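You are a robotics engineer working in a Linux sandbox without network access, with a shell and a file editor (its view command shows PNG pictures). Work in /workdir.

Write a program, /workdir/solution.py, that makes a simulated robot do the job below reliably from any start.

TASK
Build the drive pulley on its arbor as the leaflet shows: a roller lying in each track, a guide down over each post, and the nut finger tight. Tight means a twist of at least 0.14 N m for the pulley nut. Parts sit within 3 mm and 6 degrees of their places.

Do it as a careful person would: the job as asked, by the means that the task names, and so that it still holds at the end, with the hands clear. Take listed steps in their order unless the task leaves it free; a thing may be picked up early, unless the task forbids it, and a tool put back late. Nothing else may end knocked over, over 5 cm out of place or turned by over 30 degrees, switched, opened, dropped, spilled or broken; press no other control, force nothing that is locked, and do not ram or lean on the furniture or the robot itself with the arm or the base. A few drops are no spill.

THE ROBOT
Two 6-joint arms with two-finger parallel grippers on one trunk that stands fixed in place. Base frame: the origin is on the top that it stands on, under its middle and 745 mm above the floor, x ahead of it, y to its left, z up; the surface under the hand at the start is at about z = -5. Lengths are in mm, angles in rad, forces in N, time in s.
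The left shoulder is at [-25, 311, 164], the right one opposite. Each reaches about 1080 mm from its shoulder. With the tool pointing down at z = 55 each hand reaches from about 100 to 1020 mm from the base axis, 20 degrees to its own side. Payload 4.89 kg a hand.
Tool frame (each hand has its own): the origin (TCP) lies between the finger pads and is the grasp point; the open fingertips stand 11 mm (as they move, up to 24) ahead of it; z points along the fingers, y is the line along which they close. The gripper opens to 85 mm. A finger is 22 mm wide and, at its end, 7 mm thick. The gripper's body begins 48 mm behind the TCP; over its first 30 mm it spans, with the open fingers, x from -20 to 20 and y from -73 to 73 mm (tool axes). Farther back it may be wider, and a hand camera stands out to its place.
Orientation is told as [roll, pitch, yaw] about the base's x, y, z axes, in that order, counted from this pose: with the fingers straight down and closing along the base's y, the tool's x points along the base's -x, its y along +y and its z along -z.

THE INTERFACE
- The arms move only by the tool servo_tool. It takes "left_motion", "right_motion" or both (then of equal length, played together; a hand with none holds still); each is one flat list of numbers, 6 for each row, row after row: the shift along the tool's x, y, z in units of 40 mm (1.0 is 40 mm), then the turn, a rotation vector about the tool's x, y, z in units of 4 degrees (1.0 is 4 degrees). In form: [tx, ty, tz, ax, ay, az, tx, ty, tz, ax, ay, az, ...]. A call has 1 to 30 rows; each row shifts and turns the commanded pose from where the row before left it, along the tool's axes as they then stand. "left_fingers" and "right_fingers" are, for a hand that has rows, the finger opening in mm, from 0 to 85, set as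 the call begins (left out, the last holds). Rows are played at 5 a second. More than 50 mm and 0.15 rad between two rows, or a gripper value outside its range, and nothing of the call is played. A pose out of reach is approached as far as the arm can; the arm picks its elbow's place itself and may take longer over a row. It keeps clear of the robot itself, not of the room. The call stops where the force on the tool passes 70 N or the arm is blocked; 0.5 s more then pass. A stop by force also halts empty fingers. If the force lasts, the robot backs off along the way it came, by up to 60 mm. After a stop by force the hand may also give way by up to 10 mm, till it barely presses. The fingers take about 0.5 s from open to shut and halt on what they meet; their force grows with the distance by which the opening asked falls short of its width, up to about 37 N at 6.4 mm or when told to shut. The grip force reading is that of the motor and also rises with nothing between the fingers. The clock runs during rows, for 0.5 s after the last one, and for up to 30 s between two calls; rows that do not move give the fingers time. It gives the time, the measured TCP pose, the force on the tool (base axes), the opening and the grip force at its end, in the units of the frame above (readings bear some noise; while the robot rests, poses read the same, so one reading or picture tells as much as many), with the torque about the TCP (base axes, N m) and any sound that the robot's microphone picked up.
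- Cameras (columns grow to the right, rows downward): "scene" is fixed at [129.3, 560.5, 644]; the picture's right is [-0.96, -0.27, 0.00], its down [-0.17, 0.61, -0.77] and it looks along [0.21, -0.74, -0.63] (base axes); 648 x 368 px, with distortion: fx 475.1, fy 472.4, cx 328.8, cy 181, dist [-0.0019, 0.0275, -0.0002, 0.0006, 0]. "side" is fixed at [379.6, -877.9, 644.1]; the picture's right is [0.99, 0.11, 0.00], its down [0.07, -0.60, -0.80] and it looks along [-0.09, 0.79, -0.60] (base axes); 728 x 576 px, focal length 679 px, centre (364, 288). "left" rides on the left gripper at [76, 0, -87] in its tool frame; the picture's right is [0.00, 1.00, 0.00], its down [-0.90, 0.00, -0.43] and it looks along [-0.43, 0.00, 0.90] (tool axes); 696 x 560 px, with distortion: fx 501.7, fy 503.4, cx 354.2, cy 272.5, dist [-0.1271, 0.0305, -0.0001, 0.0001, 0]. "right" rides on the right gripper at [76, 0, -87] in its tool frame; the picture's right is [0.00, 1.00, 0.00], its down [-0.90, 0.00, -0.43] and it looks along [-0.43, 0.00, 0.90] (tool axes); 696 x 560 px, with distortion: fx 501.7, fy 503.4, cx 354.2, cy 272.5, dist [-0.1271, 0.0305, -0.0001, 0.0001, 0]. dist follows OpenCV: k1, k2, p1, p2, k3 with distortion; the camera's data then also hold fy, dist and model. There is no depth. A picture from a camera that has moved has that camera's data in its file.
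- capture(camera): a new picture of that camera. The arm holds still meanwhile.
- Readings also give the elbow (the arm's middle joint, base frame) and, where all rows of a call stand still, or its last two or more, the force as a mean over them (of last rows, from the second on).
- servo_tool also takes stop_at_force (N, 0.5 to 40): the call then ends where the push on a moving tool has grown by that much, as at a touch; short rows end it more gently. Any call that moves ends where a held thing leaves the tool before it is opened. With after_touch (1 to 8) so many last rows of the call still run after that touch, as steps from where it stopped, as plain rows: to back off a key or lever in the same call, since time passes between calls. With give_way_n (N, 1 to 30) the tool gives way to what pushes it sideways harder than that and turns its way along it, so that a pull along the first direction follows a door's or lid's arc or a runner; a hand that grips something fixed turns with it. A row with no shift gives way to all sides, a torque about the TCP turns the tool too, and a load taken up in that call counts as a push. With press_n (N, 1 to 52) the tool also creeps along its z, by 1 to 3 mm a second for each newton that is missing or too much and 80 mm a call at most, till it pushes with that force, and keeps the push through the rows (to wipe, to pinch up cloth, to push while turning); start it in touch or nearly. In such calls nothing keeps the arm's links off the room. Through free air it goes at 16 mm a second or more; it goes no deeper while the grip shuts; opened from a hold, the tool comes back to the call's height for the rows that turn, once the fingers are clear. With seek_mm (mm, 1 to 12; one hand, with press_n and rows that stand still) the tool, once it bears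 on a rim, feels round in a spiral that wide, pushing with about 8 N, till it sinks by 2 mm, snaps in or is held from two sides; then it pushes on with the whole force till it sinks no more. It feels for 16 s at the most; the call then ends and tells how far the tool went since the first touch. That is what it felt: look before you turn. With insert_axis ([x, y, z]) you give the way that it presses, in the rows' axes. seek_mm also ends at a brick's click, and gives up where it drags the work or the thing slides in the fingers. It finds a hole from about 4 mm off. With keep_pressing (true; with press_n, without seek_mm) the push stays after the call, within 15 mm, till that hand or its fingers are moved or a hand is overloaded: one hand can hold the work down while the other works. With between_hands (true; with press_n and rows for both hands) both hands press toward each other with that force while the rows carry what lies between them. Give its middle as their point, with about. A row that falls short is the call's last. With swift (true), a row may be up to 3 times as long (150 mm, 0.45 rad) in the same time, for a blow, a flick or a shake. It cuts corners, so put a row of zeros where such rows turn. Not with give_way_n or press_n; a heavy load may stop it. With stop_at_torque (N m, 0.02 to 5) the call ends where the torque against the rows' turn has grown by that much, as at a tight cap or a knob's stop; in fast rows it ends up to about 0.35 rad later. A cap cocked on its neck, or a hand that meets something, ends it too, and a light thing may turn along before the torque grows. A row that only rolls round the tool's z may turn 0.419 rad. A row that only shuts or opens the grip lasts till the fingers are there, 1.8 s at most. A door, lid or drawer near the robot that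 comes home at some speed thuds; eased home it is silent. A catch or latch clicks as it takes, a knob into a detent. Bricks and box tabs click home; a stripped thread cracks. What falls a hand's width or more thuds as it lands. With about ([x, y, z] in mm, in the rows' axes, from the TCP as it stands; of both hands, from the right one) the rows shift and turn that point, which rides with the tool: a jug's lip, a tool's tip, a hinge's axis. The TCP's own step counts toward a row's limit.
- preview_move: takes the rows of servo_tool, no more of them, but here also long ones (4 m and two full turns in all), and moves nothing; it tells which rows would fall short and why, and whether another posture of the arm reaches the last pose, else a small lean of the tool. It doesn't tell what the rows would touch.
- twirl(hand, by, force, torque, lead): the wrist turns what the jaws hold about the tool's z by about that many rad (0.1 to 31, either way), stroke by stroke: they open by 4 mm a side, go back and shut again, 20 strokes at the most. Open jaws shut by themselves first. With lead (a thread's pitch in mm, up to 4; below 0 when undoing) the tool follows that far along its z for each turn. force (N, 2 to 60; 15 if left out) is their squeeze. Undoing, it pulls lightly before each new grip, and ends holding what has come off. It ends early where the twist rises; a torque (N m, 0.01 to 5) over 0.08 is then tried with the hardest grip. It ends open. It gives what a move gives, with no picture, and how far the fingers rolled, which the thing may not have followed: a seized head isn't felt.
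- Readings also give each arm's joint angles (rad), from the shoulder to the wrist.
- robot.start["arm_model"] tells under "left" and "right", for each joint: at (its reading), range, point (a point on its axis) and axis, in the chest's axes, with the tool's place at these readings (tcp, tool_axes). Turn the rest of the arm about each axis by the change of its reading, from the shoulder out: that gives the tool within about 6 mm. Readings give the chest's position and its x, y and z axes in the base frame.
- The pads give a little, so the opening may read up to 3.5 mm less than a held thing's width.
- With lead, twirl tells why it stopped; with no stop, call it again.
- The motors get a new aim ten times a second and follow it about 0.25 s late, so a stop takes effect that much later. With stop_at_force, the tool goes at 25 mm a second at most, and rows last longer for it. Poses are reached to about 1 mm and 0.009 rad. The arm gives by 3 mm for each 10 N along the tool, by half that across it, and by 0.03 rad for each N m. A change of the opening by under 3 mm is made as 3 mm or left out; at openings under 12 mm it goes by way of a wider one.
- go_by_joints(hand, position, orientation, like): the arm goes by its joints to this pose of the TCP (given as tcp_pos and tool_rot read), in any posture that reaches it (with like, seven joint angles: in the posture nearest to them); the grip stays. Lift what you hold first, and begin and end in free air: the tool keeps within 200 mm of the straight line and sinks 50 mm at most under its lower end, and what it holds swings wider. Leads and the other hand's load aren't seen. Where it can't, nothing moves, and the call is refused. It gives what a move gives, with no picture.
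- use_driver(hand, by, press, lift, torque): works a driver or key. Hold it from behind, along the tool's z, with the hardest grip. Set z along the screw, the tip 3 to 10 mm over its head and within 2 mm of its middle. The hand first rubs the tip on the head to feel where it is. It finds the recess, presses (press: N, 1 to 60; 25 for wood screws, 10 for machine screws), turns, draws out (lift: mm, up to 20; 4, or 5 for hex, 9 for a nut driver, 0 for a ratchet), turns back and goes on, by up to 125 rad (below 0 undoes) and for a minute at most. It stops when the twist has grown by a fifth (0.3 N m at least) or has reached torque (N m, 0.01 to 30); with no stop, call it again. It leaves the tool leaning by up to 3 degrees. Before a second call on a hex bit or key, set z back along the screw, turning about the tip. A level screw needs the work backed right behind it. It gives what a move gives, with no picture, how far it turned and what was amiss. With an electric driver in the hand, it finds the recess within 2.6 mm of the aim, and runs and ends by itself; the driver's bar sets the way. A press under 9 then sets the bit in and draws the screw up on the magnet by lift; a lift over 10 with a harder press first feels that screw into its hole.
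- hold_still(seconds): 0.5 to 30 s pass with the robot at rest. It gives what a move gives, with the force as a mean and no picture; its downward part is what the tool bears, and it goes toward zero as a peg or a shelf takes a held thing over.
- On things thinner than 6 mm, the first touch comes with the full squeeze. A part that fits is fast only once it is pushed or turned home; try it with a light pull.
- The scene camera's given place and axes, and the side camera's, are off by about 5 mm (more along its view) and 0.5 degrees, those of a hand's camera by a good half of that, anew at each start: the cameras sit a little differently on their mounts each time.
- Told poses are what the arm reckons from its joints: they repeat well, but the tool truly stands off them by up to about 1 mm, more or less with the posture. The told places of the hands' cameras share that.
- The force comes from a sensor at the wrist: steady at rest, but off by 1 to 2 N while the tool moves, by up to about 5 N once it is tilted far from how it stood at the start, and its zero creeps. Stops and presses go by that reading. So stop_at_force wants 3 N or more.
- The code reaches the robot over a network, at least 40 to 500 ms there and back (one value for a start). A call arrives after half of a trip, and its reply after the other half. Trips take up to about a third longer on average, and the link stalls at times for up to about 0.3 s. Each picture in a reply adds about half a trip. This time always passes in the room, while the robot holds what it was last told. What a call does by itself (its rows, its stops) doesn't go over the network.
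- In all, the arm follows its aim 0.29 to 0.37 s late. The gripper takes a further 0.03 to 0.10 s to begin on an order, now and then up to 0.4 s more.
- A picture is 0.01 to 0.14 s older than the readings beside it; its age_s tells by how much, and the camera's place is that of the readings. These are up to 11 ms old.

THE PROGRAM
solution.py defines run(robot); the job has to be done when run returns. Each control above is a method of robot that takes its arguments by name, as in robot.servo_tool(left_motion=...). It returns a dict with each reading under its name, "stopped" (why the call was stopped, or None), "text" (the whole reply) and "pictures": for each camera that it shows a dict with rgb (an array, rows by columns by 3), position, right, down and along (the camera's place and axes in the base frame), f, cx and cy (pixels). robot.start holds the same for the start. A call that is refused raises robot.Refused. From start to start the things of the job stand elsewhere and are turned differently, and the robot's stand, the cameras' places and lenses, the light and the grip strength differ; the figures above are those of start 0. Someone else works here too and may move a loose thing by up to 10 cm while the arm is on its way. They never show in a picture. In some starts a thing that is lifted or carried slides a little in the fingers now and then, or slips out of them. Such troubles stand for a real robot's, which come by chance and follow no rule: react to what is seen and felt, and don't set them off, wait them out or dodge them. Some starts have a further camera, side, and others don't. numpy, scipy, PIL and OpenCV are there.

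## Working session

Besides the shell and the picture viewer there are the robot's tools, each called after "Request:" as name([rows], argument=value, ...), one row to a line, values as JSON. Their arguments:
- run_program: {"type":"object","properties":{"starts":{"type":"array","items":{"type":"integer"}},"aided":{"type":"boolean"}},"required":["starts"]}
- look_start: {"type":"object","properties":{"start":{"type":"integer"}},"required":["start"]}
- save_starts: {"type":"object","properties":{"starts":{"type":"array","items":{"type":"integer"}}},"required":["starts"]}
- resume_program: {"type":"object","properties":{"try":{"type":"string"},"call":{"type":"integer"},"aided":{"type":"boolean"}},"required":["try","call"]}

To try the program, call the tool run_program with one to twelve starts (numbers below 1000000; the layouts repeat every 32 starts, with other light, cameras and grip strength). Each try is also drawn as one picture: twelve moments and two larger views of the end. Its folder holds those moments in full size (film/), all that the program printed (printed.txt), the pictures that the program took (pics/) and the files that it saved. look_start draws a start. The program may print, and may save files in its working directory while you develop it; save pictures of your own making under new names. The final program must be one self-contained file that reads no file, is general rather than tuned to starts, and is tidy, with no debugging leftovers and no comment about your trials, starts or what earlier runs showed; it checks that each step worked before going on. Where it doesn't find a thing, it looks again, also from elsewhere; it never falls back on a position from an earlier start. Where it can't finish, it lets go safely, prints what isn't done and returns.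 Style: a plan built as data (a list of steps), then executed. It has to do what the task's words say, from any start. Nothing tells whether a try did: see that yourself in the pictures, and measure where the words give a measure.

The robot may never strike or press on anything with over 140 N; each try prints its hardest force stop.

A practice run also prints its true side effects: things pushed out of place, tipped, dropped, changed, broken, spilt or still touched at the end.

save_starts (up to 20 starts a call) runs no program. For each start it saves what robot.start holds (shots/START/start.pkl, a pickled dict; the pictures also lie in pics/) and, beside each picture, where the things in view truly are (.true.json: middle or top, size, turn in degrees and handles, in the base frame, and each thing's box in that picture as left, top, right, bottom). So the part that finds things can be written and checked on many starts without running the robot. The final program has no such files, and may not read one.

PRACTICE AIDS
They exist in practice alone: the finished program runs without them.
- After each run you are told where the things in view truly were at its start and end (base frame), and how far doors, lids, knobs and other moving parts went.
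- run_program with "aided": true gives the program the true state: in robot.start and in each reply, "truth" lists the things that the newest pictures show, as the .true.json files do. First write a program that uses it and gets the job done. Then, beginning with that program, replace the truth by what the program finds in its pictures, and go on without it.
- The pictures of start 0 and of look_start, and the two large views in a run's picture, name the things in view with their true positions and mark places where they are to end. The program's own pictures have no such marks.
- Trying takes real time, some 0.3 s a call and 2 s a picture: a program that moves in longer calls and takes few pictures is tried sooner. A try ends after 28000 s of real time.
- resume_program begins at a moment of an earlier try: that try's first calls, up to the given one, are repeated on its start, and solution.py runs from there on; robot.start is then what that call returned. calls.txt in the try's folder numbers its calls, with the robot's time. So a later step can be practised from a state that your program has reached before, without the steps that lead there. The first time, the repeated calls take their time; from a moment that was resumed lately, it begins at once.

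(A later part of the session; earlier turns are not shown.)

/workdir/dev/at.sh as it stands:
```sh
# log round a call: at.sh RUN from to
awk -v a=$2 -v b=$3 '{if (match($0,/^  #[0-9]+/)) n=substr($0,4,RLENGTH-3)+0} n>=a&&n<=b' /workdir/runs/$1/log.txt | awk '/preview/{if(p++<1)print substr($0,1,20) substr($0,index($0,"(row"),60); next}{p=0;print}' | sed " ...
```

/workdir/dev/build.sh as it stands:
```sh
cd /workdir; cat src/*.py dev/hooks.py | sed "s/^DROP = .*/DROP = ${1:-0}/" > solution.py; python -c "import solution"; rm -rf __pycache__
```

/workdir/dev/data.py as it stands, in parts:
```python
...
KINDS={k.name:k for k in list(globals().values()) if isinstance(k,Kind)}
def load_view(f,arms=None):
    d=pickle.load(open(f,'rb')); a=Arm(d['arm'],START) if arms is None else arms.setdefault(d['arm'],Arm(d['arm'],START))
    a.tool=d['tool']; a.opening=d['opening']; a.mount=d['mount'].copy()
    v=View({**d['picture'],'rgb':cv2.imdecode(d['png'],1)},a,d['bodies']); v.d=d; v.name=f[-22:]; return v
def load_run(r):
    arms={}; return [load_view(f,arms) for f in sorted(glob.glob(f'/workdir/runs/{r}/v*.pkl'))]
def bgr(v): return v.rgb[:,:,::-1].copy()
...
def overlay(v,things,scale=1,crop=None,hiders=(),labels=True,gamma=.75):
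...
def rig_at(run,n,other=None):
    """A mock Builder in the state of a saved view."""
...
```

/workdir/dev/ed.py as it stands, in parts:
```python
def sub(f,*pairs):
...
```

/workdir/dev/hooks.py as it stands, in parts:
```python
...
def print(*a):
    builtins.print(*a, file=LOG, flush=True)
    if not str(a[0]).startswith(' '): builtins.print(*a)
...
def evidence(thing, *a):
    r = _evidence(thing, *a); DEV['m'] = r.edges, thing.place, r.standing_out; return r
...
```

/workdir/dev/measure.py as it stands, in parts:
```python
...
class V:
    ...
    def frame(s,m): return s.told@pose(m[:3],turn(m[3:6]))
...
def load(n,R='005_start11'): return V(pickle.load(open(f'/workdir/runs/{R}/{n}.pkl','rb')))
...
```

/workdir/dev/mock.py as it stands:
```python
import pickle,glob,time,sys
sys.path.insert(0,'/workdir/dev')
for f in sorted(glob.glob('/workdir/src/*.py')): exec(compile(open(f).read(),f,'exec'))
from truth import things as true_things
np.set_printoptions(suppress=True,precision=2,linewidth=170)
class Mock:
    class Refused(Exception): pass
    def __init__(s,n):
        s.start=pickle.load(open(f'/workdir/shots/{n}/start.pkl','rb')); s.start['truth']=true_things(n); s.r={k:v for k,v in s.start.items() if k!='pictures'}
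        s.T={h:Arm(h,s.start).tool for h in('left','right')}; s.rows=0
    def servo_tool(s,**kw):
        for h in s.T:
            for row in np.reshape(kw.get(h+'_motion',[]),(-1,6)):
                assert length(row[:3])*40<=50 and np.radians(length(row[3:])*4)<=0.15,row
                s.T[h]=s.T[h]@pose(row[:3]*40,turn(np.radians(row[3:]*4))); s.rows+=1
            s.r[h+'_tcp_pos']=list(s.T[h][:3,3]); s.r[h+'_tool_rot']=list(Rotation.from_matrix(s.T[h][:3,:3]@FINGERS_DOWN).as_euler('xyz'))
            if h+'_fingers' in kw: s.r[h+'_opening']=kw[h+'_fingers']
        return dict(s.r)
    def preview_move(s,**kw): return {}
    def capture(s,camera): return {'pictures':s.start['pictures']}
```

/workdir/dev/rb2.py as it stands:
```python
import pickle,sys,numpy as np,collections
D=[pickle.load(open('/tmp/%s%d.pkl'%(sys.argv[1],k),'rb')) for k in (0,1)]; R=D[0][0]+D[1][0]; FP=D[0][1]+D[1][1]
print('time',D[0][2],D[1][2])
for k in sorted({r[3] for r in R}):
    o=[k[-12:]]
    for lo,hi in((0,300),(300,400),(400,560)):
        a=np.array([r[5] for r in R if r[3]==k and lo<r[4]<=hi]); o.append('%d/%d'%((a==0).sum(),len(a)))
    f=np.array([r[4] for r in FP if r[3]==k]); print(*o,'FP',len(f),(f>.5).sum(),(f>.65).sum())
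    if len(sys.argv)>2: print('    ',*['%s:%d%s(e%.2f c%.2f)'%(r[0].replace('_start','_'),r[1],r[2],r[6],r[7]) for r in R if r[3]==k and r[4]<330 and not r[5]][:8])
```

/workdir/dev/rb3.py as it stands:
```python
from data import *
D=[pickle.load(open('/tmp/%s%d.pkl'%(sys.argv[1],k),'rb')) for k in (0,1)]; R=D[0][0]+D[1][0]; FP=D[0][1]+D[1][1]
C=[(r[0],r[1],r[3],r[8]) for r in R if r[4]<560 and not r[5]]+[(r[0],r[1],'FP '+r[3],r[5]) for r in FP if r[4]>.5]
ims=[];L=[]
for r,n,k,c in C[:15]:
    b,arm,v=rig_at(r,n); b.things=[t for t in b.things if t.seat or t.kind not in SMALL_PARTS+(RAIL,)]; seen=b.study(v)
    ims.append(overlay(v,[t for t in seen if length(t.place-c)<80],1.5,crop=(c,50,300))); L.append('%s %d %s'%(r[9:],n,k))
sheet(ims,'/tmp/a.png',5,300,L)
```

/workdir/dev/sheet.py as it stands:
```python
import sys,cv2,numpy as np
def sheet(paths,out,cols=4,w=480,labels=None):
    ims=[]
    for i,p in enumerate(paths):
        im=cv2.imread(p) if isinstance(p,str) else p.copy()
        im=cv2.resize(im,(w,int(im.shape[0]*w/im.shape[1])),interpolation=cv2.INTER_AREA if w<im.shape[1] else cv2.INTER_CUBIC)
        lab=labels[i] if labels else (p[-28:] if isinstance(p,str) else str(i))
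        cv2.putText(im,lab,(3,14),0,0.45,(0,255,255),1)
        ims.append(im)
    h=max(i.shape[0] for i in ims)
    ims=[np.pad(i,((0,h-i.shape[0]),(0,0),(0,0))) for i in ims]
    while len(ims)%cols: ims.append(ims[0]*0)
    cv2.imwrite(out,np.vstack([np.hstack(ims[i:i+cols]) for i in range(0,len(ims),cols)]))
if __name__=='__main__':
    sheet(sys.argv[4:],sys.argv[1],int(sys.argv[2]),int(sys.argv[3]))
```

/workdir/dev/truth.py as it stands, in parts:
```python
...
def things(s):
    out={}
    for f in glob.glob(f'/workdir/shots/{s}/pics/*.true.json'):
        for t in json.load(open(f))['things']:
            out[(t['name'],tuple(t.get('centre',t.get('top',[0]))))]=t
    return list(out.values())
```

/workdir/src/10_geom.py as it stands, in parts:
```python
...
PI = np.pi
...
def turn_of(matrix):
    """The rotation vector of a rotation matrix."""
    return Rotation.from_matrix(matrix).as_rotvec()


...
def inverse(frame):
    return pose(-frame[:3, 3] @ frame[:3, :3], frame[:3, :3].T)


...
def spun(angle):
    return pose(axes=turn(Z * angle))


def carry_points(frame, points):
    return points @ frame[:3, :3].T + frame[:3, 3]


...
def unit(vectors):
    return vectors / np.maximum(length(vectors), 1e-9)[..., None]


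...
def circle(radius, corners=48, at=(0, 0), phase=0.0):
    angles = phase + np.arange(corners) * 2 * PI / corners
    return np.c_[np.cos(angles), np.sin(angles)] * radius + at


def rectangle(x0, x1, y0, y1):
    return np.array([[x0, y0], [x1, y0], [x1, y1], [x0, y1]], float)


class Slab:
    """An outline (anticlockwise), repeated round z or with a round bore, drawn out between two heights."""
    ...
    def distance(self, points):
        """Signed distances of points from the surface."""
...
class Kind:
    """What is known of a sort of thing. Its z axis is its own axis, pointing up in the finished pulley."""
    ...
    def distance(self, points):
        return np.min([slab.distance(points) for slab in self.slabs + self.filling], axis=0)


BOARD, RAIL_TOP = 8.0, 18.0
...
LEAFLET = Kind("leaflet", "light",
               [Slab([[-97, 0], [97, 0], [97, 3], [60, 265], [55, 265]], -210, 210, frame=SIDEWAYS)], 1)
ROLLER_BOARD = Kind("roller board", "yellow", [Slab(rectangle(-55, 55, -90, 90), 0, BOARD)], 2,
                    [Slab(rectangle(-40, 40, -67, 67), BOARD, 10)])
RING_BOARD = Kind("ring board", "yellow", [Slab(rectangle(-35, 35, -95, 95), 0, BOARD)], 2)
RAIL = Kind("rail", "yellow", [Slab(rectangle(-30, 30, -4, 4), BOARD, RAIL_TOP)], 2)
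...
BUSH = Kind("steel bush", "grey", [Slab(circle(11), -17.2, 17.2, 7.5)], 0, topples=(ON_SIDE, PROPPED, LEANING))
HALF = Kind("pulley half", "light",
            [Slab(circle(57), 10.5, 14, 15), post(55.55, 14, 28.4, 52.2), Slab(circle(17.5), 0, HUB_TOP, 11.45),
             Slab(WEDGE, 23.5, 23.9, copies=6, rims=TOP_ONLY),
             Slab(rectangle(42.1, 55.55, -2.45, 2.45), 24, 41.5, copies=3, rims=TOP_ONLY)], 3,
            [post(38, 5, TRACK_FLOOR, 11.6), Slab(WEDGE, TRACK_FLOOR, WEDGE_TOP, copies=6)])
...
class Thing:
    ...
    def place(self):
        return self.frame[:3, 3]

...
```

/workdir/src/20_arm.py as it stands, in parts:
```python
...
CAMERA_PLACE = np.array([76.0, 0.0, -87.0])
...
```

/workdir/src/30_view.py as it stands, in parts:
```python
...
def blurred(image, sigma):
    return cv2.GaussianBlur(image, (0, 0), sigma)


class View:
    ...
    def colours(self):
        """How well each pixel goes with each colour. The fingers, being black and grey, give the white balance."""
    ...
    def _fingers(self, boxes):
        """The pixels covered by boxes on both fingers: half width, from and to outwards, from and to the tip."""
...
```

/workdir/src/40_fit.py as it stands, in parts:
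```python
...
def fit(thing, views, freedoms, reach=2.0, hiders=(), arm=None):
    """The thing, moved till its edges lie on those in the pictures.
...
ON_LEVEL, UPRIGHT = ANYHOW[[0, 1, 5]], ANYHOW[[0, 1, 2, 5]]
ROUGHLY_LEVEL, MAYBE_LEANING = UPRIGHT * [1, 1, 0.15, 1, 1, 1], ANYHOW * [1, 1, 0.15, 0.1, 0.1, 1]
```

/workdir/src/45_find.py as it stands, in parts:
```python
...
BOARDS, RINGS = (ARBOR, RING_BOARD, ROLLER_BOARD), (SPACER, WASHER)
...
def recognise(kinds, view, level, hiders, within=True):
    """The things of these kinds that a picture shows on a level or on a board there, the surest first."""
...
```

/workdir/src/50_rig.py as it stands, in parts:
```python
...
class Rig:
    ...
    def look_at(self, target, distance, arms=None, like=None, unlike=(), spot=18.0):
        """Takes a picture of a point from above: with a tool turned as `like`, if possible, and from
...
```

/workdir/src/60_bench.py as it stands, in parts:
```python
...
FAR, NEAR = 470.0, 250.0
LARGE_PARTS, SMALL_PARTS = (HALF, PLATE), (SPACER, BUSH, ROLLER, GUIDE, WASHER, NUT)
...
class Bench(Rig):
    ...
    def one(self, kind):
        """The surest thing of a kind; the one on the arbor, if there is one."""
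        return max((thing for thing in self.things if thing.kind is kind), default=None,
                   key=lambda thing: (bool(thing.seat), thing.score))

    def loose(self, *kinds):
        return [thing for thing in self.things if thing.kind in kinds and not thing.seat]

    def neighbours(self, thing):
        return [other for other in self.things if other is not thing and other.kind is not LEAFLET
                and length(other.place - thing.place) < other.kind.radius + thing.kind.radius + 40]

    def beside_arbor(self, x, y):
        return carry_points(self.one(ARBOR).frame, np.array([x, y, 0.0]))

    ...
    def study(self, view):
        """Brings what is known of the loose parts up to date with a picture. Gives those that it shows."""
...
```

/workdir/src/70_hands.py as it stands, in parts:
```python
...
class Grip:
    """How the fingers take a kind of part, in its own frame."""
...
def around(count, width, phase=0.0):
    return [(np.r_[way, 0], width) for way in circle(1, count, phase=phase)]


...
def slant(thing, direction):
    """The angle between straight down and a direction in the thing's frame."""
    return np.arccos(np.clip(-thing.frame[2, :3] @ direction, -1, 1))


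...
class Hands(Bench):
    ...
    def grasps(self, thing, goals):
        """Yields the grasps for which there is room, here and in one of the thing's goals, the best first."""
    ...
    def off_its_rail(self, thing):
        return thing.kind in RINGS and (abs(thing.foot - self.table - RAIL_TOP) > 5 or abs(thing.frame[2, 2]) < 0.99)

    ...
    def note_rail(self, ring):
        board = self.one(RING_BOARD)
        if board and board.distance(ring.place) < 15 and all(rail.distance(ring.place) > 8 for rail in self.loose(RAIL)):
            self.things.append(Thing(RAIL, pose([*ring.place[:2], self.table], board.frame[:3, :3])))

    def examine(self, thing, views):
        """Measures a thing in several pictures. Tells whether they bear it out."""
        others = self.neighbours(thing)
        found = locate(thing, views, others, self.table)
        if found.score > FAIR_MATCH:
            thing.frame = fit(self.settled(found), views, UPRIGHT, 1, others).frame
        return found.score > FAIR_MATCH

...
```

```bash
cd /workdir/dev; sh at.sh 029_start43 80 200 170 | grep -v 'F \[' | grep -v measure_hold | cut -c1-200| head -30; cat ../src/30_view.py; cat > t.py <<'E'
from data import *
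ims=[]
for n in (27,29,33,37):
    v=load_view('/workdir/runs/029_start43/v%03d.pkl'%n); ims+=[bgr(v),cv2.cvtColor(np.uint8(255*v.colours['mat']),cv2.COLOR_GRAY2BGR)]
sheet(ims,'/tmp/a.png',4,350,['']*8)
E
./py t.py
```

```text
  view 23 right make_room
 > study plate[363  72  -2]0.85 roller[219 -31   7]0.89 guide[227 -88   8]0.81 roller[163 -65   9]0.83 roller[149 -19   9]0.81 roller[306 -41  16]0.77 guide[249 150   7]0
  view 24 right reach_for
 > locate roller weight [219.66 -31.05   6.47] up [0.03 0.02 1.  ] 0.84
  view 25 right reach_for
 > locate roller weight [219.44 -31.21   6.03] up [-0.01 -0.01  1.  ] 0.96
 > reach_for roller weight [219.46 -31.19   6.16] moved [ 0.04 -0.03 -1.32] [-0.   0.   2.4] foot -1.3 m 0.96 ('right', (20.0), 34, array([-0.87, -0.5 , -0.  ]))
 > take
  #103 preview right(row 12: the arm would meet the robot's body; short by 11.0 
! #132 v37 set_down: there is no free spot for the roller weight
 > set_down
  view 44 right make_room
 > study bush[ 289 -171    9]0.78 guide[227 -87  15]0.87 roller[163 -64   9]0.85 roller[305 -40  16]0.83 roller[149 -19   8]0.83
  view 45 right reach_for
 > locate nylon guide [227.42 -87.5    7.07] up [-0.02 -0.01  1.  ] 0.88
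 > reach_for nylon guide [227.26 -87.34   6.91] moved [ 0.35 -0.1  -7.69] [-0.1 -0.1  0.5] foot -0.5 m 0.88 ('right', (0.1), 34, True)
 > take
 > set_down
  view 47 right make_room
 > study plate[362  72  -1]0.87 roller[148 -19   9]0.86 nut[ 443 -168    5]0.86 roller[163 -65   9]0.84 roller[305 -41  17]0.83 bush[ 289 -172   10]0.54
  view 48 right reach_for
 > locate roller weight [305.18 -40.71  16.16] up [-1.   -0.08  0.01] 0.80
 > reach_for roller weight [305.29 -40.76  15.98] moved [ 0.12 -0.08 -0.73] [ 2.8 -3.7  0.2] foot 7.0 m 0.80 ('right', (1.5), 26, True)
 > take
 > set_down
  view 50 right make_room
 > study roller[148 -19   9]0.85 roller[163 -65   9]0.84 nut[ 443 -168    6]0.85 bush[ 289 -172   10]0.69
  view 51 right make_room
 > study bush[ 289 -172   10]0.93 nut[ 443 -168    5]0.90 roller[163 -66   9]0.72
  view 52 right make_room


# ---------------------------------------------------------------- pictures

def ramp(values, none, full):
    return np.clip((values - none) / (full - none), 0, 1)


def blurred(image, sigma):
    return cv2.GaussianBlur(image, (0, 0), sigma)


class View:
    """A picture of a hand camera."""

    def __init__(self, picture, arm, bodies):
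        self.arm, self.tool, self.opening = arm, arm.tool, arm.opening
        self.rgb = np.asarray(picture["rgb"], np.uint8)
        self.size = np.array(self.rgb.shape[1::-1])
        axes = np.array([picture["right"], picture["down"], picture["along"]]).T
        self.told = pose(picture["position"], Rotation.from_matrix(axes).as_matrix())
        self.focal = np.array([picture["f"], picture.get("fy", picture["f"])])
        self.centre = np.array([picture["cx"], picture["cy"]])
        self.distortion = np.array(picture.get("dist", np.zeros(5)), float)
        self.smooth = blurred(self.rgb.astype(np.float32), 0.7)
        self.open = self._unhidden(bodies)
        self._fields = {}

    def camera(self, mount=None):
        mount = self.arm.mount if mount is None else mount
        return self.told @ pose(mount[:3], turn(mount[3:]))

    @property
    def eye(self):
        return self.camera()[:3, 3]

    def project(self, points, mount=None):
        seen = local_points(self.camera(mount), points)
        flat = np.clip(seen[..., :2] / np.maximum(seen[..., 2:], 1), -4, 4)
        square = np.minimum(np.sum(flat ** 2, -1, keepdims=True), 2)
        k1, k2, p1, p2, k3 = self.distortion
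        bent = (flat * (1 + square * (k1 + square * (k2 + square * k3)))
                + 2 * flat[..., :1] * flat[..., 1:] * [p1, p2] + (square + 2 * flat ** 2) * [p2, p1])
        return bent * self.focal + self.centre

    def on_level(self, pixels, height):
        """Where the rays through these pixels meet a level plane."""
        lens = np.array([[self.focal[0], 0, self.centre[0]], [0, self.focal[1], self.centre[1]], [0, 0, 1]])
        pixels = np.array(pixels, float)
        flat = cv2.undistortPoints(pixels.reshape(-1, 1, 2), lens, self.distortion).reshape(-1, 2)
        rays = np.c_[flat, np.ones(len(flat))] @ self.camera()[:3, :3].T
        points = self.eye + rays * (height - self.eye[2]) / np.minimum(rays[:, 2:], -0.05)
        return points.reshape(pixels.shape[:-1] + (3,))

    def at(self, image, pixels):
        index = np.clip(np.rint(pixels).astype(int), 0, self.size - 1)
        return image[index[..., 1], index[..., 0]]

    def shows(self, points):
        return self.at(self.open, self.project(points))

    def scale(self, point):
        """Pixels for each millimetre at a point."""
        return self.focal[0] / length(point - self.eye)

    def relief(self, things):
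        """For each pixel, how high the things reach that cover it."""
        relief = np.full(self.rgb.shape[:2], -np.inf, np.float32)
        pieces = [[carry_points(thing.frame, wall) for wall in slab.walls]
                  for thing in things for slab in thing.kind.slabs + thing.kind.filling]
        for walls in sorted(pieces, key=lambda walls: walls[0][..., 2].max()):
            top = float(walls[0][..., 2].max())
            walls = [np.rint(8 * self.project(wall)).astype(np.int32) for wall in walls]
            for face in (0, 1):
                cv2.fillPoly(relief, [wall[face] for wall in walls], top, shift=3)
            for low, high in walls:
                for panel in np.stack([low, high, np.roll(high, 1, 0), np.roll(low, 1, 0)], 1):
                    cv2.fillConvexPoly(relief, panel, top, shift=3)
        return relief

    def silhouette(self, things):
        return np.isfinite(self.relief(things))

    @cached_property
    def colours(self):
        """How well each pixel goes with each colour. The fingers, being black and grey, give the white balance."""
        white = self.smooth[self._fingers([(8, 2.5, 9.5, -30, -8)])].mean(0) * [1, 1, 1.04]
        logs = np.log(blurred(self.smooth, 0.8) * np.float32(white.mean() / white) + 4)
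        warm, blue = logs[..., 0] - logs[..., 1], logs[..., 2] - logs[..., 1]
        light = logs[..., 1] - np.median(logs[self.open, 1])
        mat = ramp(warm, -0.11, -0.21)
        grey = (1 - mat) * ramp(blue, -0.24, -0.13) * ramp(warm, 0.26, 0.13)
        return {"mat": mat, "grey": grey, "dark": grey * ramp(light, 0.5, -0.3), "light": grey * ramp(light, -0.9, -0.2),
                "white": grey * ramp(light, -0.5, 0.7), "red": ramp(warm + 0.65 * np.minimum(blue, 0), 0.27, 0.48),
                "orange": ramp(warm, 0.22, 0.33) * ramp(blue, -0.05, -0.18),
                "yellow": ramp(blue, -0.13, -0.22) * ramp(warm, 0.45, 0.33) * ramp(warm, -0.08, 0.02)}

    def edge_field(self, level):
        """Each pixel's edge as a doubled direction, of length 1 if it is clear, in the picture halved so often."""
        if level not in self._fields:
            tones = np.sqrt(self.smooth + 6)
            for _ in range(level):
                tones = cv2.pyrDown(tones)
            across, down = cv2.Scharr(tones, -1, 1, 0), cv2.Scharr(tones, -1, 0, 1)
            energy, shown = np.sum(across ** 2 + down ** 2, -1), self.open[::2 ** level, ::2 ** level]
            doubled = np.stack([np.sum(across ** 2 - down ** 2, -1), np.sum(2 * across * down, -1)], -1)
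            faint = 10 * float(np.percentile(energy[shown], 35)) + 12
            self._fields[level] = doubled * (shown / (energy + faint))[..., None]
        return self._fields[level]

    def edge_agreement(self, pixels, normals, level):
        """How well the picture's edges go with each point of some outlines, from -1 to 1."""
        across, down = np.float32(normals).T
        seen = cv2.remap(self.edge_field(level), np.float32(pixels / 2 ** level), None, cv2.INTER_LINEAR)
        return seen[..., 0] * (across ** 2 - down ** 2) + seen[..., 1] * (2 * across * down)

    def _fingers(self, boxes):
        """The pixels covered by boxes on both fingers: half width, from and to outwards, from and to the tip."""
        mask = np.zeros(self.rgb.shape[:2], np.uint8)
        for side, (half_width, inner, outer, back, front) in itertools.product((-1, 1), boxes):
            corners = grid([-half_width, half_width], side * (self.opening / 2 + np.array([inner, outer])),
                           fingertip(self.opening) + np.array([back, front]))
            cv2.fillConvexPoly(mask, cv2.convexHull(self.project(carry_points(self.tool, corners)).astype(np.int32)), 1)
        return mask > 0

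    def _unhidden(self, bodies):
        """The pixels that neither the fingers nor the rest of the robot cover."""
        slack = np.array([1, -1, 1, 0, 1]) * (1.2 if self.arm.mount.any() else 6)
        fingers = self._fingers(np.array([(11, 0, 7, -40, 0), (11, 0, 14, -40, -7), (20, 0, 45, -65, -38)]) + slack)
        mask = np.pad(np.uint8(~fingers)[4:-4, 4:-4], 4)
        seen = local_points(self.camera(), bodies[:, :3])
        for ball in bodies[seen[:, 2] > bodies[:, 3] + 10]:
            towards = unit(ball[:3] - self.eye)
            across = unit(np.cross(towards, self.told[:3, 0]))
            rim = ball[:3] + circle(ball[3] * 1.08, 12) @ np.array([across, np.cross(towards, across)])
            cv2.fillConvexPoly(mask, self.project(rim).astype(np.int32), 0)
        return mask.astype(bool)
```

View /tmp/a.png

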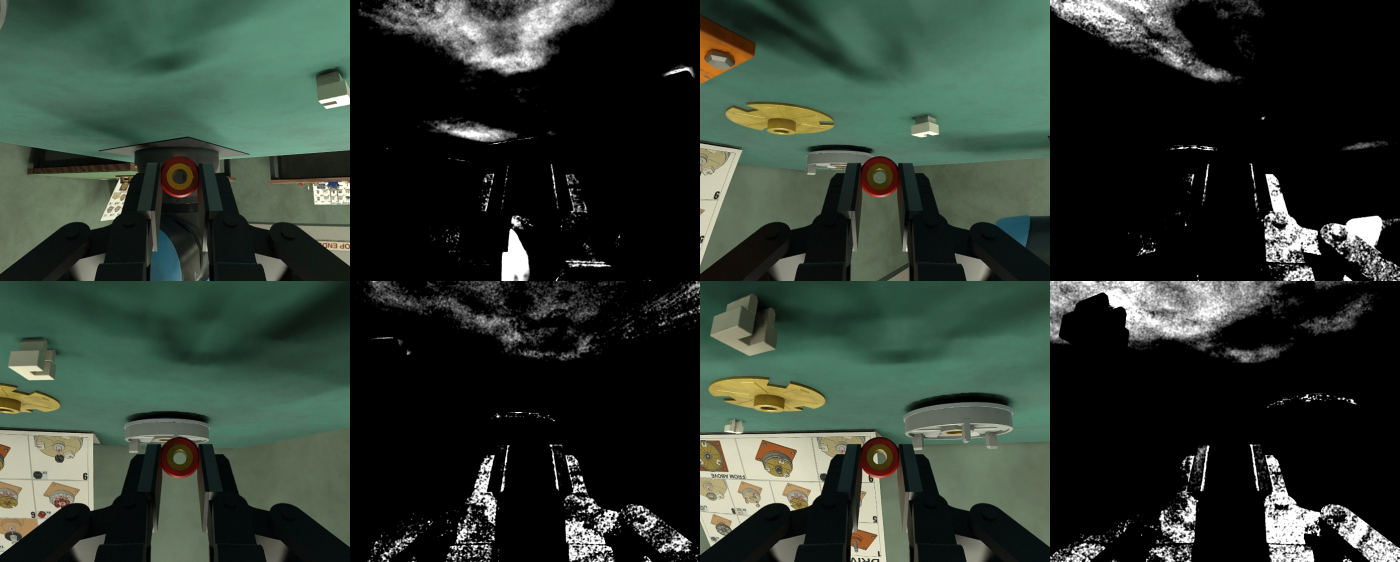

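```bash
cd /workdir/dev; cat > t.py <<'E'
from data import *
for r in ['029_start43','029_start23','029_start18','029_start39','029_start52']:
    rows=[]
    for v in load_run(r)[:110]:
        w=v.smooth[v._fingers([(8, 2.5, 9.5, -30, -8)])].mean(0)
        L=np.log(v.smooth+4); wm=(L[...,0]-L[...,1]); m=v.open&(wm<np.log(w[0]/w[1])-0.1)&(v.smooth[...,1]>50)
        if m.mean()<0.05: m=v.open
        rows.append([v.arm.name=='left',v.tool[2,0],v.tool[2,3],np.log(w[0]/w[1]),np.log(w[2]/w[1]),w[1],np.median(wm[m]),np.median((L[...,2]-L[...,1])[m])])
    R=np.array(rows)
    for a in (0,1):
        for lo,hi in((-1,-.5),(-.5,-.12),(-.12,.12),(.12,1)):
            k=(R[:,0]==a)&(R[:,1]>lo)&(R[:,1]<=hi)
            if k.sum()>1: print(r[4:],a,lo,k.sum(),'finger',R[k,3:6].mean(0),R[k,3:5].std(0),'mat',R[k,6:].mean(0),R[k,6:].std(0))
E
./py t.py
```

```text
start43 0 -1 19 finger [-0.4  -0.09 24.52] [0.08 0.03] mat [-0.47 -0.21] [0.05 0.01]
start43 0 -0.12 20 finger [-0.07 -0.2  41.82] [0.04 0.05] mat [-0.42 -0.19] [0.02 0.01]
start43 0 0.12 21 finger [-0.05 -0.17 47.39] [0.02 0.02] mat [-0.42 -0.19] [0.01 0.  ]
start43 1 -1 3 finger [-0.14 -0.21 19.28] [0.08 0.03] mat [-0.39 -0.22] [0.02 0.  ]
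start43 1 -0.5 2 finger [-0.15 -0.19 26.92] [0.03 0.01] mat [-0.4  -0.22] [0.01 0.01]
start43 1 -0.12 30 finger [-0.04 -0.19 38.42] [0.04 0.04] mat [-0.4  -0.22] [0.01 0.  ]
start43 1 0.12 14 finger [-0.02 -0.14 47.55] [0.02 0.02] mat [-0.39 -0.21] [0.01 0.  ]
start23 0 -0.12 8 finger [ 0.06 -0.23 36.62] [0.03 0.03] mat [-0.26 -0.03] [0. 0.]
start23 0 0.12 34 finger [ 0.07 -0.18 48.97] [0.03 0.02] mat [-0.26 -0.03] [0.01 0.  ]
start23 1 -1 9 finger [ 0.17 -0.28 26.87] [0.04 0.05] mat [-0.24  0.01] [0.02 0.01]
start23 1 -0.12 13 finger [ 0.1  -0.21 36.54] [0.05 0.04] mat [-0.26  0.02] [0.01 0.  ]
start23 1 0.12 43 finger [ 0.09 -0.15 58.57] [0.02 0.03] mat [-0.25  0.02] [0.01 0.  ]
start18 0 -0.12 19 finger [-0.03 -0.09 28.93] [0.04 0.04] mat [-0.37  0.04] [0.02 0.  ]
start18 0 0.12 25 finger [ 0.   -0.06 39.1 ] [0.03 0.03] mat [-0.36  0.04] [0.01 0.  ]
start18 1 -1 2 finger [-0.16 -0.08 33.31] [0.03 0.01] mat [-0.33  0.01] [0. 0.]
start18 1 -0.12 44 finger [-0.07 -0.08 43.36] [0.05 0.03] mat [-0.33  0.01] [0.01 0.  ]
start18 1 0.12 18 finger [-0.02 -0.05 62.47] [0.03 0.02] mat [-0.32  0.01] [0.01 0.  ]
start39 0 -0.12 54 finger [-0.02 -0.07 40.61] [0.06 0.05] mat [-0.31  0.01] [0.01 0.  ]
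start39 0 0.12 45 finger [ 0.02 -0.04 55.99] [0.02 0.02] mat [-0.3   0.02] [0.01 0.  ]
start39 1 -0.12 6 finger [-0.01 -0.23 47.68] [0.09 0.03] mat [-0.27 -0.12] [0.02 0.  ]
start39 1 0.12 3 finger [ 0.04 -0.19 69.72] [0.01 0.01] mat [-0.25 -0.12] [0. 0.]
start52 0 -0.12 20 finger [-0.06 -0.11 38.83] [0.05 0.04] mat [-0.46 -0.05] [0.02 0.  ]
start52 0 0.12 22 finger [-0.04 -0.09 47.52] [0.02 0.02] mat [-0.45 -0.05] [0.01 0.  ]
start52 1 -0.5 4 finger [-0.15 -0.15 23.51] [0.08 0.03] mat [-0.45 -0.06] [0.01 0.  ]
start52 1 -0.12 36 finger [-0.05 -0.15 34.09] [0.08 0.04] mat [-0.45 -0.06] [0.02 0.  ]
start52 1 0.12 17 finger [ 0.01 -0.12 45.3 ] [0.04 0.03] mat [-0.45 -0.06] [0.02 0.  ]
```

```bash
cd /workdir/dev; cat ed.py; cat > p8.py <<'E'
from ed import sub
sub('20', '''        self.load = None            # the held''', '''        self.whites = []            # how grey has looked to that camera
        self.load = None            # the held''')
sub('30', '''        self.open = self._unhidden(bodies)
''', '''        self.open = self._unhidden(bodies)
        self.white = self._white()
''', '''        """How well each pixel goes with each colour. The fingers, being black and grey, give the white balance."""
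        white = self.smooth[self._fingers([(8, 2.5, 9.5, -30, -8)])].mean(0) * [1, 1, 1.04]
        logs = np.log(blurred(self.smooth, 0.8) * np.float32(white.mean() / white) + 4)
''', '''        """How well each pixel goes with each colour."""
        logs = np.log(blurred(self.smooth, 0.8) / self.white + 4)
''', '''    def _unhidden(self, bodies):''', '''    def _white(self):
        """The camera's colour cast. The fingers show it, best when they face up and the mat doesn't tinge them."""
        white = self.smooth[self._fingers([(8, 2.5, 9.5, -30, -8)])].mean(0) * [1, 1, 1.04]
        if self.tool[2, 0] > 0.12:
            self.arm.whites.append(white / white.mean())
        return np.float32(np.median(self.arm.whites or [white / white.mean()], axis=0))

    def _unhidden(self, bodies):''')
sub('10', '''RAIL = Kind("rail", "yellow", [Slab(rectangle(-30, 30, -4, 4), BOARD, RAIL_TOP)], 2)''',
 '''RAILS = Kind("ring board's rails", "yellow", [Slab(rectangle(-30, 30, y - 4, y + 4), BOARD, RAIL_TOP) for y in (10, 60)], 1)''')
sub('45', '''            to_board = min([thing.distance(spot - 9 * Z) for thing in hiders if thing.kind in BOARDS], default=np.inf)
            supports = [(0, to_board > -3.5), (BOARD, to_board < 15), (RAIL_TOP - 3, to_board < 0 and kind in RINGS)]
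''', '''            to_boards = {thing.kind: thing.distance(spot - 9 * Z) for thing in hiders if thing.kind in BOARDS}
            to_board, on_rail = min(to_boards.values(), default=np.inf), kind in RINGS and to_boards.get(RING_BOARD, 0) < 0
            supports = [(0, to_board > -3.5), (BOARD, to_board < 15 and not on_rail), (RAIL_TOP - 3, on_rail)]
''', '''        seen = evidence(found, views[-1], hiders)
        found.score =''', '''        if not thing.kind.folds:    # a round thing's turn about its own axis means nothing
            found.frame = found.frame @ spun(-turn_of(thing.frame[:3, :3].T @ found.frame[:3, :3])[2])
        seen = evidence(found, views[-1], hiders)
        found.score =''')
sub('60', '''        for view in views:
            self.study(view)
        self.unseen_up_to = 0.0
''', '''        for view in views:
            self.study(view)
        for board in self.loose(RING_BOARD):
            self.things.append(min((Thing(RAILS, board.frame @ spun(angle)) for angle in (0, PI)),
                                   key=lambda rails: sum(min(rails.distance(ring.place), 20) for ring in self.loose(*RINGS))))
        self.unseen_up_to = 0.0

    def follow_boards(self, place, views):
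        """Measures the boards by a place again, for a finger may have shifted them."""
        for board in self.loose(RING_BOARD, ROLLER_BOARD):
            if board.distance(place) < 45:
                others = self.neighbours(board)
                found = fit(fit(board, views, SLIGHTLY, 8, others), views, SLIGHTLY, 2, others)
                if evidence(found, views[0], others).edges > evidence(board, views[0], others).edges + 0.05:
                    motion = found.frame @ inverse(board.frame)
                    for thing in [board] + self.loose(RAILS) * (board.kind is RING_BOARD):
                        thing.frame = motion @ thing.frame
''', '*SMALL_PARTS, RAIL)', '*SMALL_PARTS, RAILS)',
'''            looks.insert(0, (self.astray[kind], 1.2 * NEAR))
''', '''            under_pulley = [(self.beside_arbor(x, y), 0.9 * NEAR) for x, y in circle(48, 5)]
            looks = [(self.astray[kind], 1.2 * NEAR)] + under_pulley * (self.one(HALF) in self.stack) + looks
''')
sub('40', '''ROUGHLY_LEVEL, MAYBE''', '''SLIGHTLY = ON_LEVEL * [0.4, 0.4, 0, 0, 0, 0.15]
ROUGHLY_LEVEL, MAYBE''')
sub('70', ('    def note_rail(', '    def examine('), '', '''        if thing.kind in RINGS and not self.off_its_rail(thing):
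            self.note_rail(thing)
''', '''        self.follow_boards(thing.place, views)
''', 'sum(2.0 for other', 'sum(4.0 for other',
'def size_up(self, grasp, thing):', 'def size_up(self, grasp, thing, least_gap=0.2):',
'grasp.width, ignore=[thing]) < 0.1', 'grasp.width, ignore=[thing]) < least_gap',
'ignore=[thing]).min() > 0.2', 'ignore=[thing]).min() > least_gap',
'''        grasp.cost += 1.5 * (3.1 - ease + fall) + 0.1''', '''        grasp.cost += 1.5 * (3.1 - ease + fall) + 10 * max(0.0, 1.2 - ease) + 0.1''',
'if self.size_up(grasp, thing) and self.accepts', 'if self.size_up(grasp, thing, -0.6) and self.accepts')
E
python p8.py; grep -n "RAIL\b" *.py ../src/*.py | cut -c1-120; grep -n -A3 "def settled" ../src/70_hands.py | head -3; grep -n -B4 "def examine" ../src/70_hands.py; cat rb.py rb.sh
```

```text
def sub(f,*pairs):
    import glob
    f=glob.glob('/workdir/src/%s*'%f)[0] if f[0].isdigit() else f
    s=open(f).read()
    for a,b in zip(pairs[::2],pairs[1::2]):
        if isinstance(a,tuple):
            i=s.index(a[0]); j=s.index(a[1],i) if a[1] else len(s); s=s[:i]+b+s[j:]
        else:
            assert a in s,(f,a); s=s.replace(a,b)
    open(f,'w').write(s)
g2.py:10:    th=[Thing(KINDS[k],F,0,s) for k,F,s in v.d['things']]; th=[x for x in th if x.seat or x.kind not in SMALL_P
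p8.py:20:sub('10', '''RAIL = Kind("rail", "yellow", [Slab(rectangle(-30, 30, -4, 4), BOARD, RAIL_TOP)], 2)''',
p8.py:52:''', '*SMALL_PARTS, RAIL)', '*SMALL_PARTS, RAILS)',
rb.py:23:    b.things=[t for t in b.things if t.seat or t.kind not in SMALL_PARTS+(RAIL,)]
rb3.py:6:    b,arm,v=rig_at(r,n); b.things=[t for t in b.things if t.seat or t.kind not in SMALL_PARTS+(RAIL,)]; seen=b.
vk.py:14:        th=[x for x in th if x.seat or x.kind not in SMALL_PARTS+(RAIL,)]; th=th+recognise(SMALL_PARTS,v,v.d['t
179:    def settled(self, thing):
180-        """The thing, stood square if it nearly is."""
181-        up = thing.frame[2, :3]
184-        if square @ up > np.cos(0.1):
185-            thing.frame = thing.frame @ pose(axes=turn(np.cross(square, up)))
186-        return thing
187-
188:    def examine(self, thing, views):
from data import *
import collections
# recognition benchmark: rb.py part(0/1) outfile [kindword]
def vis(t,p,far):
    x,y,z=np.array([p['right'],p['down'],p['along']])@(np.array(t['centre'])-p['position'])
    return abs(x/z)<0.55 and -0.45<y/z<0.1 and length(np.array([x,y,z]))<(560 if far else 330)
if not os.path.exists('/tmp/rb_list.pkl'):
    L=[]; cnt=collections.Counter()
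    for r in sorted(os.listdir('/workdir/runs'),reverse=True):
        st=r.split('_')[1]
        if int(r[:3])<22: continue
        for f in sorted(glob.glob(f'/workdir/runs/{r}/v*.pkl'))[:130]:
            d=pickle.load(open(f,'rb'))
            if d['tag'] not in('survey','fetch','make_room') or not d['truth'] or 'things' not in d: continue
            if r in('027_start15','027_start29') and d['arm']=='left': continue
            far=d['picture']['position'][2]>380
            ks=[(st,d['arm'],far,t['name']) for t in d['truth'] if t['name'] in KINDS and KINDS[t['name']] in SMALL_PARTS+LARGE_PARTS and t['foot_top_z'][0]<20 and vis(t,d['picture'],far)]
            if any(cnt[k]<(1 if far else 2) for k in ks): L.append(f); cnt.update(set(ks))
    pickle.dump(L,open('/tmp/rb_list.pkl','wb')); print(len(L)); sys.exit()
L=pickle.load(open('/tmp/rb_list.pkl','rb'))[int(sys.argv[1])::2]; R=[]; FP=[]; t0=time.time()
for f in L:
    r,n=f.split('/')[3],int(f[-7:-4]); b,arm,v=rig_at(r,n)
    b.things=[t for t in b.things if t.seat or t.kind not in SMALL_PARTS+(RAIL,)]
    seen=b.study(v); tr=[from_truth(t) for t in v.d['truth'] if t['name'] in KINDS and KINDS[t['name']] in SMALL_PARTS+LARGE_PARTS]
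    for t in tr:
        s=v.silhouette([t])
        if t.foot>20 or not v.shows(carry_points(t.frame,t.kind.hull)).all() or (s&(v.relief([o for o in tr+b.loose(ARBOR,LEAFLET) if o is not t])>t.top+2)).sum()>0.1*s.sum(): continue
        m=[x.score for x in seen if x.kind is t.kind and length(v.project(x.place)-v.project(t.place))<8*v.scale(t.place)]
        e=evidence(fit(t,[v],ON_LEVEL,3),v,[])
        R.append((r,n,arm.name[0],t.kind.name,length(t.place-v.eye),max(m,default=0),e.all_round,e.standing_out,t.place))
    FP+=[(r,n,arm.name[0],x.kind.name,x.score,x.place) for x in seen if not any(x.kind is t.kind and length(v.project(x.place)-v.project(t.place))<12*v.scale(t.place) for t in tr)]
pickle.dump((R,FP,time.time()-t0),open(sys.argv[2],'wb'))
./py rb.py 0 /tmp/${1}0.pkl & ./py rb.py 1 /tmp/${1}1.pkl; wait; ./py rb2.py $1 v
```

```bash
cd /workdir/dev; python - <<'E'
from ed import sub
sub('data.py', "def load_view(f,arms=None):", '''RAIL=KINDS['rail']=Kind("rail", "yellow", [Slab(rectangle(-30, 30, -4, 4), BOARD, RAIL_TOP)], 2)
def whites(f):
    r=f.split('/')[3]; c='/tmp/white_%s.pkl'%r
    if not os.path.exists(c):
        arms={}
        for g in sorted(glob.glob(f'/workdir/runs/{r}/v*.pkl'))[:30]: load_view(g,arms)
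        pickle.dump({k:a.whites for k,a in arms.items()},open(c+str(os.getpid()),'wb')); os.rename(c+str(os.getpid()),c)
    return pickle.load(open(c,'rb'))
def load_view(f,arms=None):''', "    a.tool=d['tool']; a.opening=d['opening']; a.mount=d['mount'].copy()\n", "    a.tool=d['tool']; a.opening=d['opening']; a.mount=d['mount'].copy()\n    if arms is None: a.whites=whites(f).get(d['arm'],[])\n")
for f in ('g2.py','rb.py','rb3.py','vk.py'): sub(f,'(RAIL,)','(RAIL,RAILS)')
E
cat mock.py | head -12; cat py; sh build.sh; cat > t.py <<'E'
from data import *
for n in (35,41,46):
    b,arm,v=rig_at('029_start23',n); bd=b.one(RING_BOARD); b.things=[t for t in b.things if t.kind is not RAIL]
    b.things.append(Thing(RAILS,bd.frame.copy())); seen=b.study(v); t=[t for t in seen if t.kind is BUSH][0]
    old={k:b.one(k).frame for k in (RING_BOARD,ROLLER_BOARD)}
    vs=[v]+([load_view('/workdir/runs/029_start23/v%03d.pkl'%(n+1))] if n>40 else [])
    t0=time.time(); b.follow_boards(t.place,vs); print(n,time.time()-t0,[((b.one(k).frame-F)[:3,3],np.degrees(turn_of((b.one(k).frame@inverse(F))[:3,:3]))[2]) for k,F in old.items()])
    b.examine(t,[v,load_view('/workdir/runs/029_start23/v%03d.pkl'%(n+1))])
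    for g in itertools.islice(b.grasps(t,()),4): print('  ',g.arm.name,round(g.cost,1),g.opening,g.down,slant(t,g.frame[:3,2]),g.hold[:3,3])
    if n==35: ims=[]
    ims.append(overlay(v,[x for x in b.things if x.kind is not LEAFLET],1,hiders=b.things,labels=False))
sheet(ims,'/tmp/a.png',3,500,['']*3)
E
./py t.py
```

```text
import pickle,glob,time,sys
sys.path.insert(0,'/workdir/dev')
for f in sorted(glob.glob('/workdir/src/*.py')): exec(compile(open(f).read(),f,'exec'))
from truth import things as true_things
np.set_printoptions(suppress=True,precision=2,linewidth=170)
class Mock:
    class Refused(Exception): pass
    def __init__(s,n):
        s.start=pickle.load(open(f'/workdir/shots/{n}/start.pkl','rb')); s.start['truth']=true_things(n); s.r={k:v for k,v in s.start.items() if k!='pictures'}
        s.T={h:Arm(h,s.start).tool for h in('left','right')}; s.rows=0
    def servo_tool(s,**kw):
        for h in s.T:
#!/bin/sh
cd /workdir/dev; PYTHONPATH=.:$PYTHONPATH python "$@" 2>&1 | cut -c1-220 | head -${N:-60}
35 0.05444622039794922 [(array([-0.25,  3.55,  0.  ]), np.float64(-0.3210575878494064)), (array([-2.1 , -0.72,  0.  ]), np.float64(0.2360040051804954))]
   left 16.4 36 [0. 0. 1.] 0.8000019638870056 [-0.   0.  22.4]
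   left 16.5 36 [0. 0. 1.] 0.9500014460239145 [-0.   0.  22.4]
   left 16.5 36 [0. 0. 1.] 0.650002659932218 [-0.   0.  22.4]
   left 17.2 36 [0. 0. 1.] 0.8000019638870056 [ 0.   0.  22.4]
41 0.04323768615722656 [(array([0.63, 3.51, 0.  ]), np.float64(-0.3640211311690938)), (array([0., 0., 0.]), np.float64(0.0))]
   left 36.5 27 [-0. -0. -1.] 0.6500001647634882 [-6.5 -0.  24.9]
   right 37.4 27 [-0. -0. -1.] 0.6500001647634882 [-6.5 -0.  24.9]
   left 37.8 27 [-0. -0. -1.] 0.6500001647634882 [ 6.5 -0.  24.9]
   right 38.5 27 [-0. -0. -1.] 0.6500001647634882 [ 6.5 -0.  24.9]
46 0.04198598861694336 [(array([1.02, 2.78, 0.  ]), np.float64(-0.4661142610227438)), (array([0., 0., 0.]), np.float64(0.0))]
   left 45.8 36 [ 1. -0. -0.] 0.0003807508148817913 [-0.  -0.  24.9]
   left 46.5 36 [ 1. -0. -0.] 0.0003807508148817913 [ 0.   0.  24.9]
   right 46.9 36 [ 1. -0. -0.] 0.0003807508148817913 [-0.  -0.  24.9]
   right 47.4 36 [ 1. -0. -0.] 0.0003807508148817913 [ 0.   0.  24.9]
```

View /tmp/a.png

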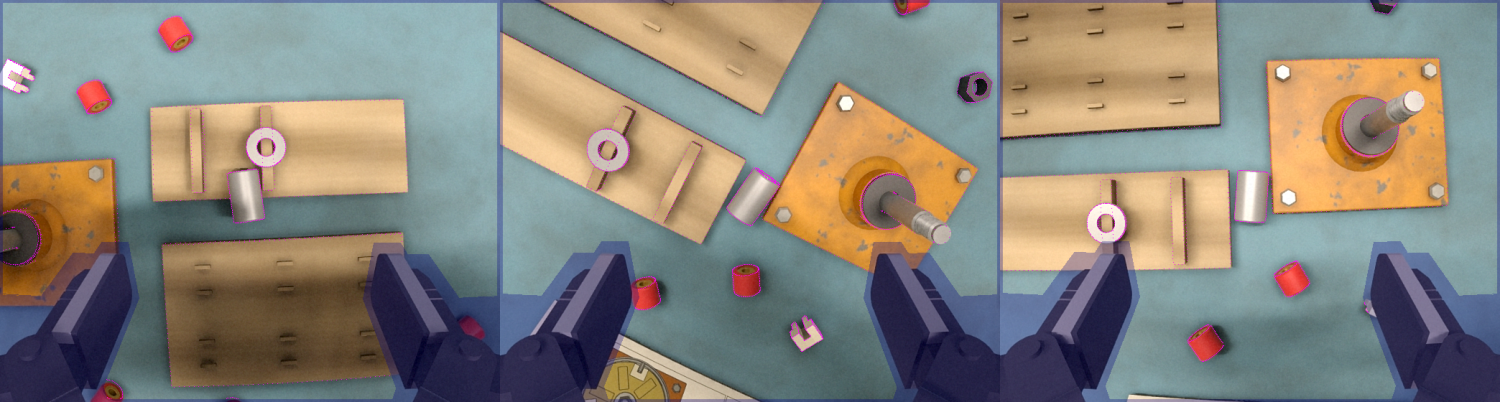

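```bash
cd /workdir/dev; python - <<'E'
from ed import sub
sub('70', 'BUSH: Grip(around(24, 22), 0 * Z),', 'BUSH: Grip(around(24, 22), 0 * Z, endwise(34.4)),',
'Grip([(Z, 17), (-Z, 17)],', 'Grip(endwise(17),', 'around(6, 21, PI / 6)),', 'around(6, 21, PI / 6) + endwise(12)),',
'''GRIPS = {''', '''def endwise(width):
    return [(Z, width), (-Z, width)]


GRIPS = {''')
E
cat > t.py <<'E'
from data import *
for r in ('029_start52','029_start57','029_start65'):
  for n in range(14,26):
    b,arm,v=rig_at(r,n)
    if v.d['tag']!='survey': continue
    print(r,n,[(t.kind.name,round(t.score,2),t.place.round()) for t in recognise((RING_BOARD,ROLLER_BOARD),v,b.table,b.things)])
b,arm,v=rig_at('029_start39',100)
for x,y in circle(48,5):
    b.snap=lambda arm: (arm.name,unit(carry_points(arm.tool,CAMERA_PLACE)-b.beside_arbor(x,y)),arm.tool[:3,2]); t0=time.time()
    print(unit(b.beside_arbor(x,y)-b.beside_arbor(0,0)),b.look_at(b.beside_arbor(x,y),0.9*NEAR),round(time.time()-t0,1))
E
./py t.py
```

```text
029_start52 16 [('ring board', 0.94, array([ 323., -419.,  -11.])), ('roller board', 0.48, array([ 197., -413.,   -9.]))]
029_start52 17 [('ring board', 0.95, array([ 322., -418.,  -11.]))]
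029_start52 18 [('ring board', 0.89, array([ 323., -418.,  -10.])), ('roller board', 0.47, array([ 198., -414.,  -10.]))]
029_start52 19 []
029_start52 20 []
029_start52 21 [('ring board', 0.92, array([ 322., -418.,  -10.]))]
029_start57 16 [('roller board', 0.93, array([ 489., -318.,   -6.])), ('ring board', 0.95, array([ 568., -211.,   -7.]))]
029_start57 17 [('ring board', 0.95, array([ 566., -210.,   -6.])), ('roller board', 0.85, array([ 488., -317.,   -6.]))]
029_start57 18 [('roller board', 0.95, array([ 488., -317.,   -6.])), ('ring board', 0.95, array([ 567., -210.,   -5.]))]
029_start57 19 [('roller board', 0.93, array([ 489., -318.,   -5.])), ('ring board', 0.83, array([ 568., -211.,   -5.]))]
029_start57 20 []
029_start57 21 []
029_start57 22 [('ring board', 0.93, array([ 567., -212.,   -6.])), ('ring board', 0.42, array([ 502., -307.,   -6.]))]
029_start65 16 [('roller board', 0.95, array([ 245., -225.,   -9.])), ('ring board', 0.97, array([ 359., -214.,   -9.]))]
029_start65 17 [('ring board', 0.97, array([ 359., -215.,   -9.])), ('roller board', 0.85, array([ 246., -225.,   -8.]))]
029_start65 18 [('roller board', 0.96, array([ 246., -225.,   -9.])), ('ring board', 0.96, array([ 359., -215.,   -9.]))]
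029_start65 19 [('roller board', 0.74, array([ 246., -226.,   -9.]))]
029_start65 20 []
029_start65 21 []
029_start65 22 [('ring board', 0.97, array([ 358., -214.,   -9.]))]
[1.  0.1 0. ] ('right', array([0.68, 0.  , 0.73]), array([-0.3 ,  0.  , -0.95])) 0.6
[0.22 0.98 0.  ] ('right', array([0.48, 0.48, 0.73]), array([-0.06, -0.49, -0.87])) 0.7
[-0.86  0.51  0.  ] ('right', array([-0.  ,  0.68,  0.73]), array([ 0.37, -0.46, -0.81])) 0.8
[-0.75 -0.66  0.  ] ('right', array([ 0.  , -0.68,  0.73]), array([ 0.  ,  0.3 , -0.95])) 0.7
[ 0.4  -0.92  0.  ] ('right', array([ 0.  , -0.68,  0.73]), array([ 0.  ,  0.3 , -0.95])) 0.6
```

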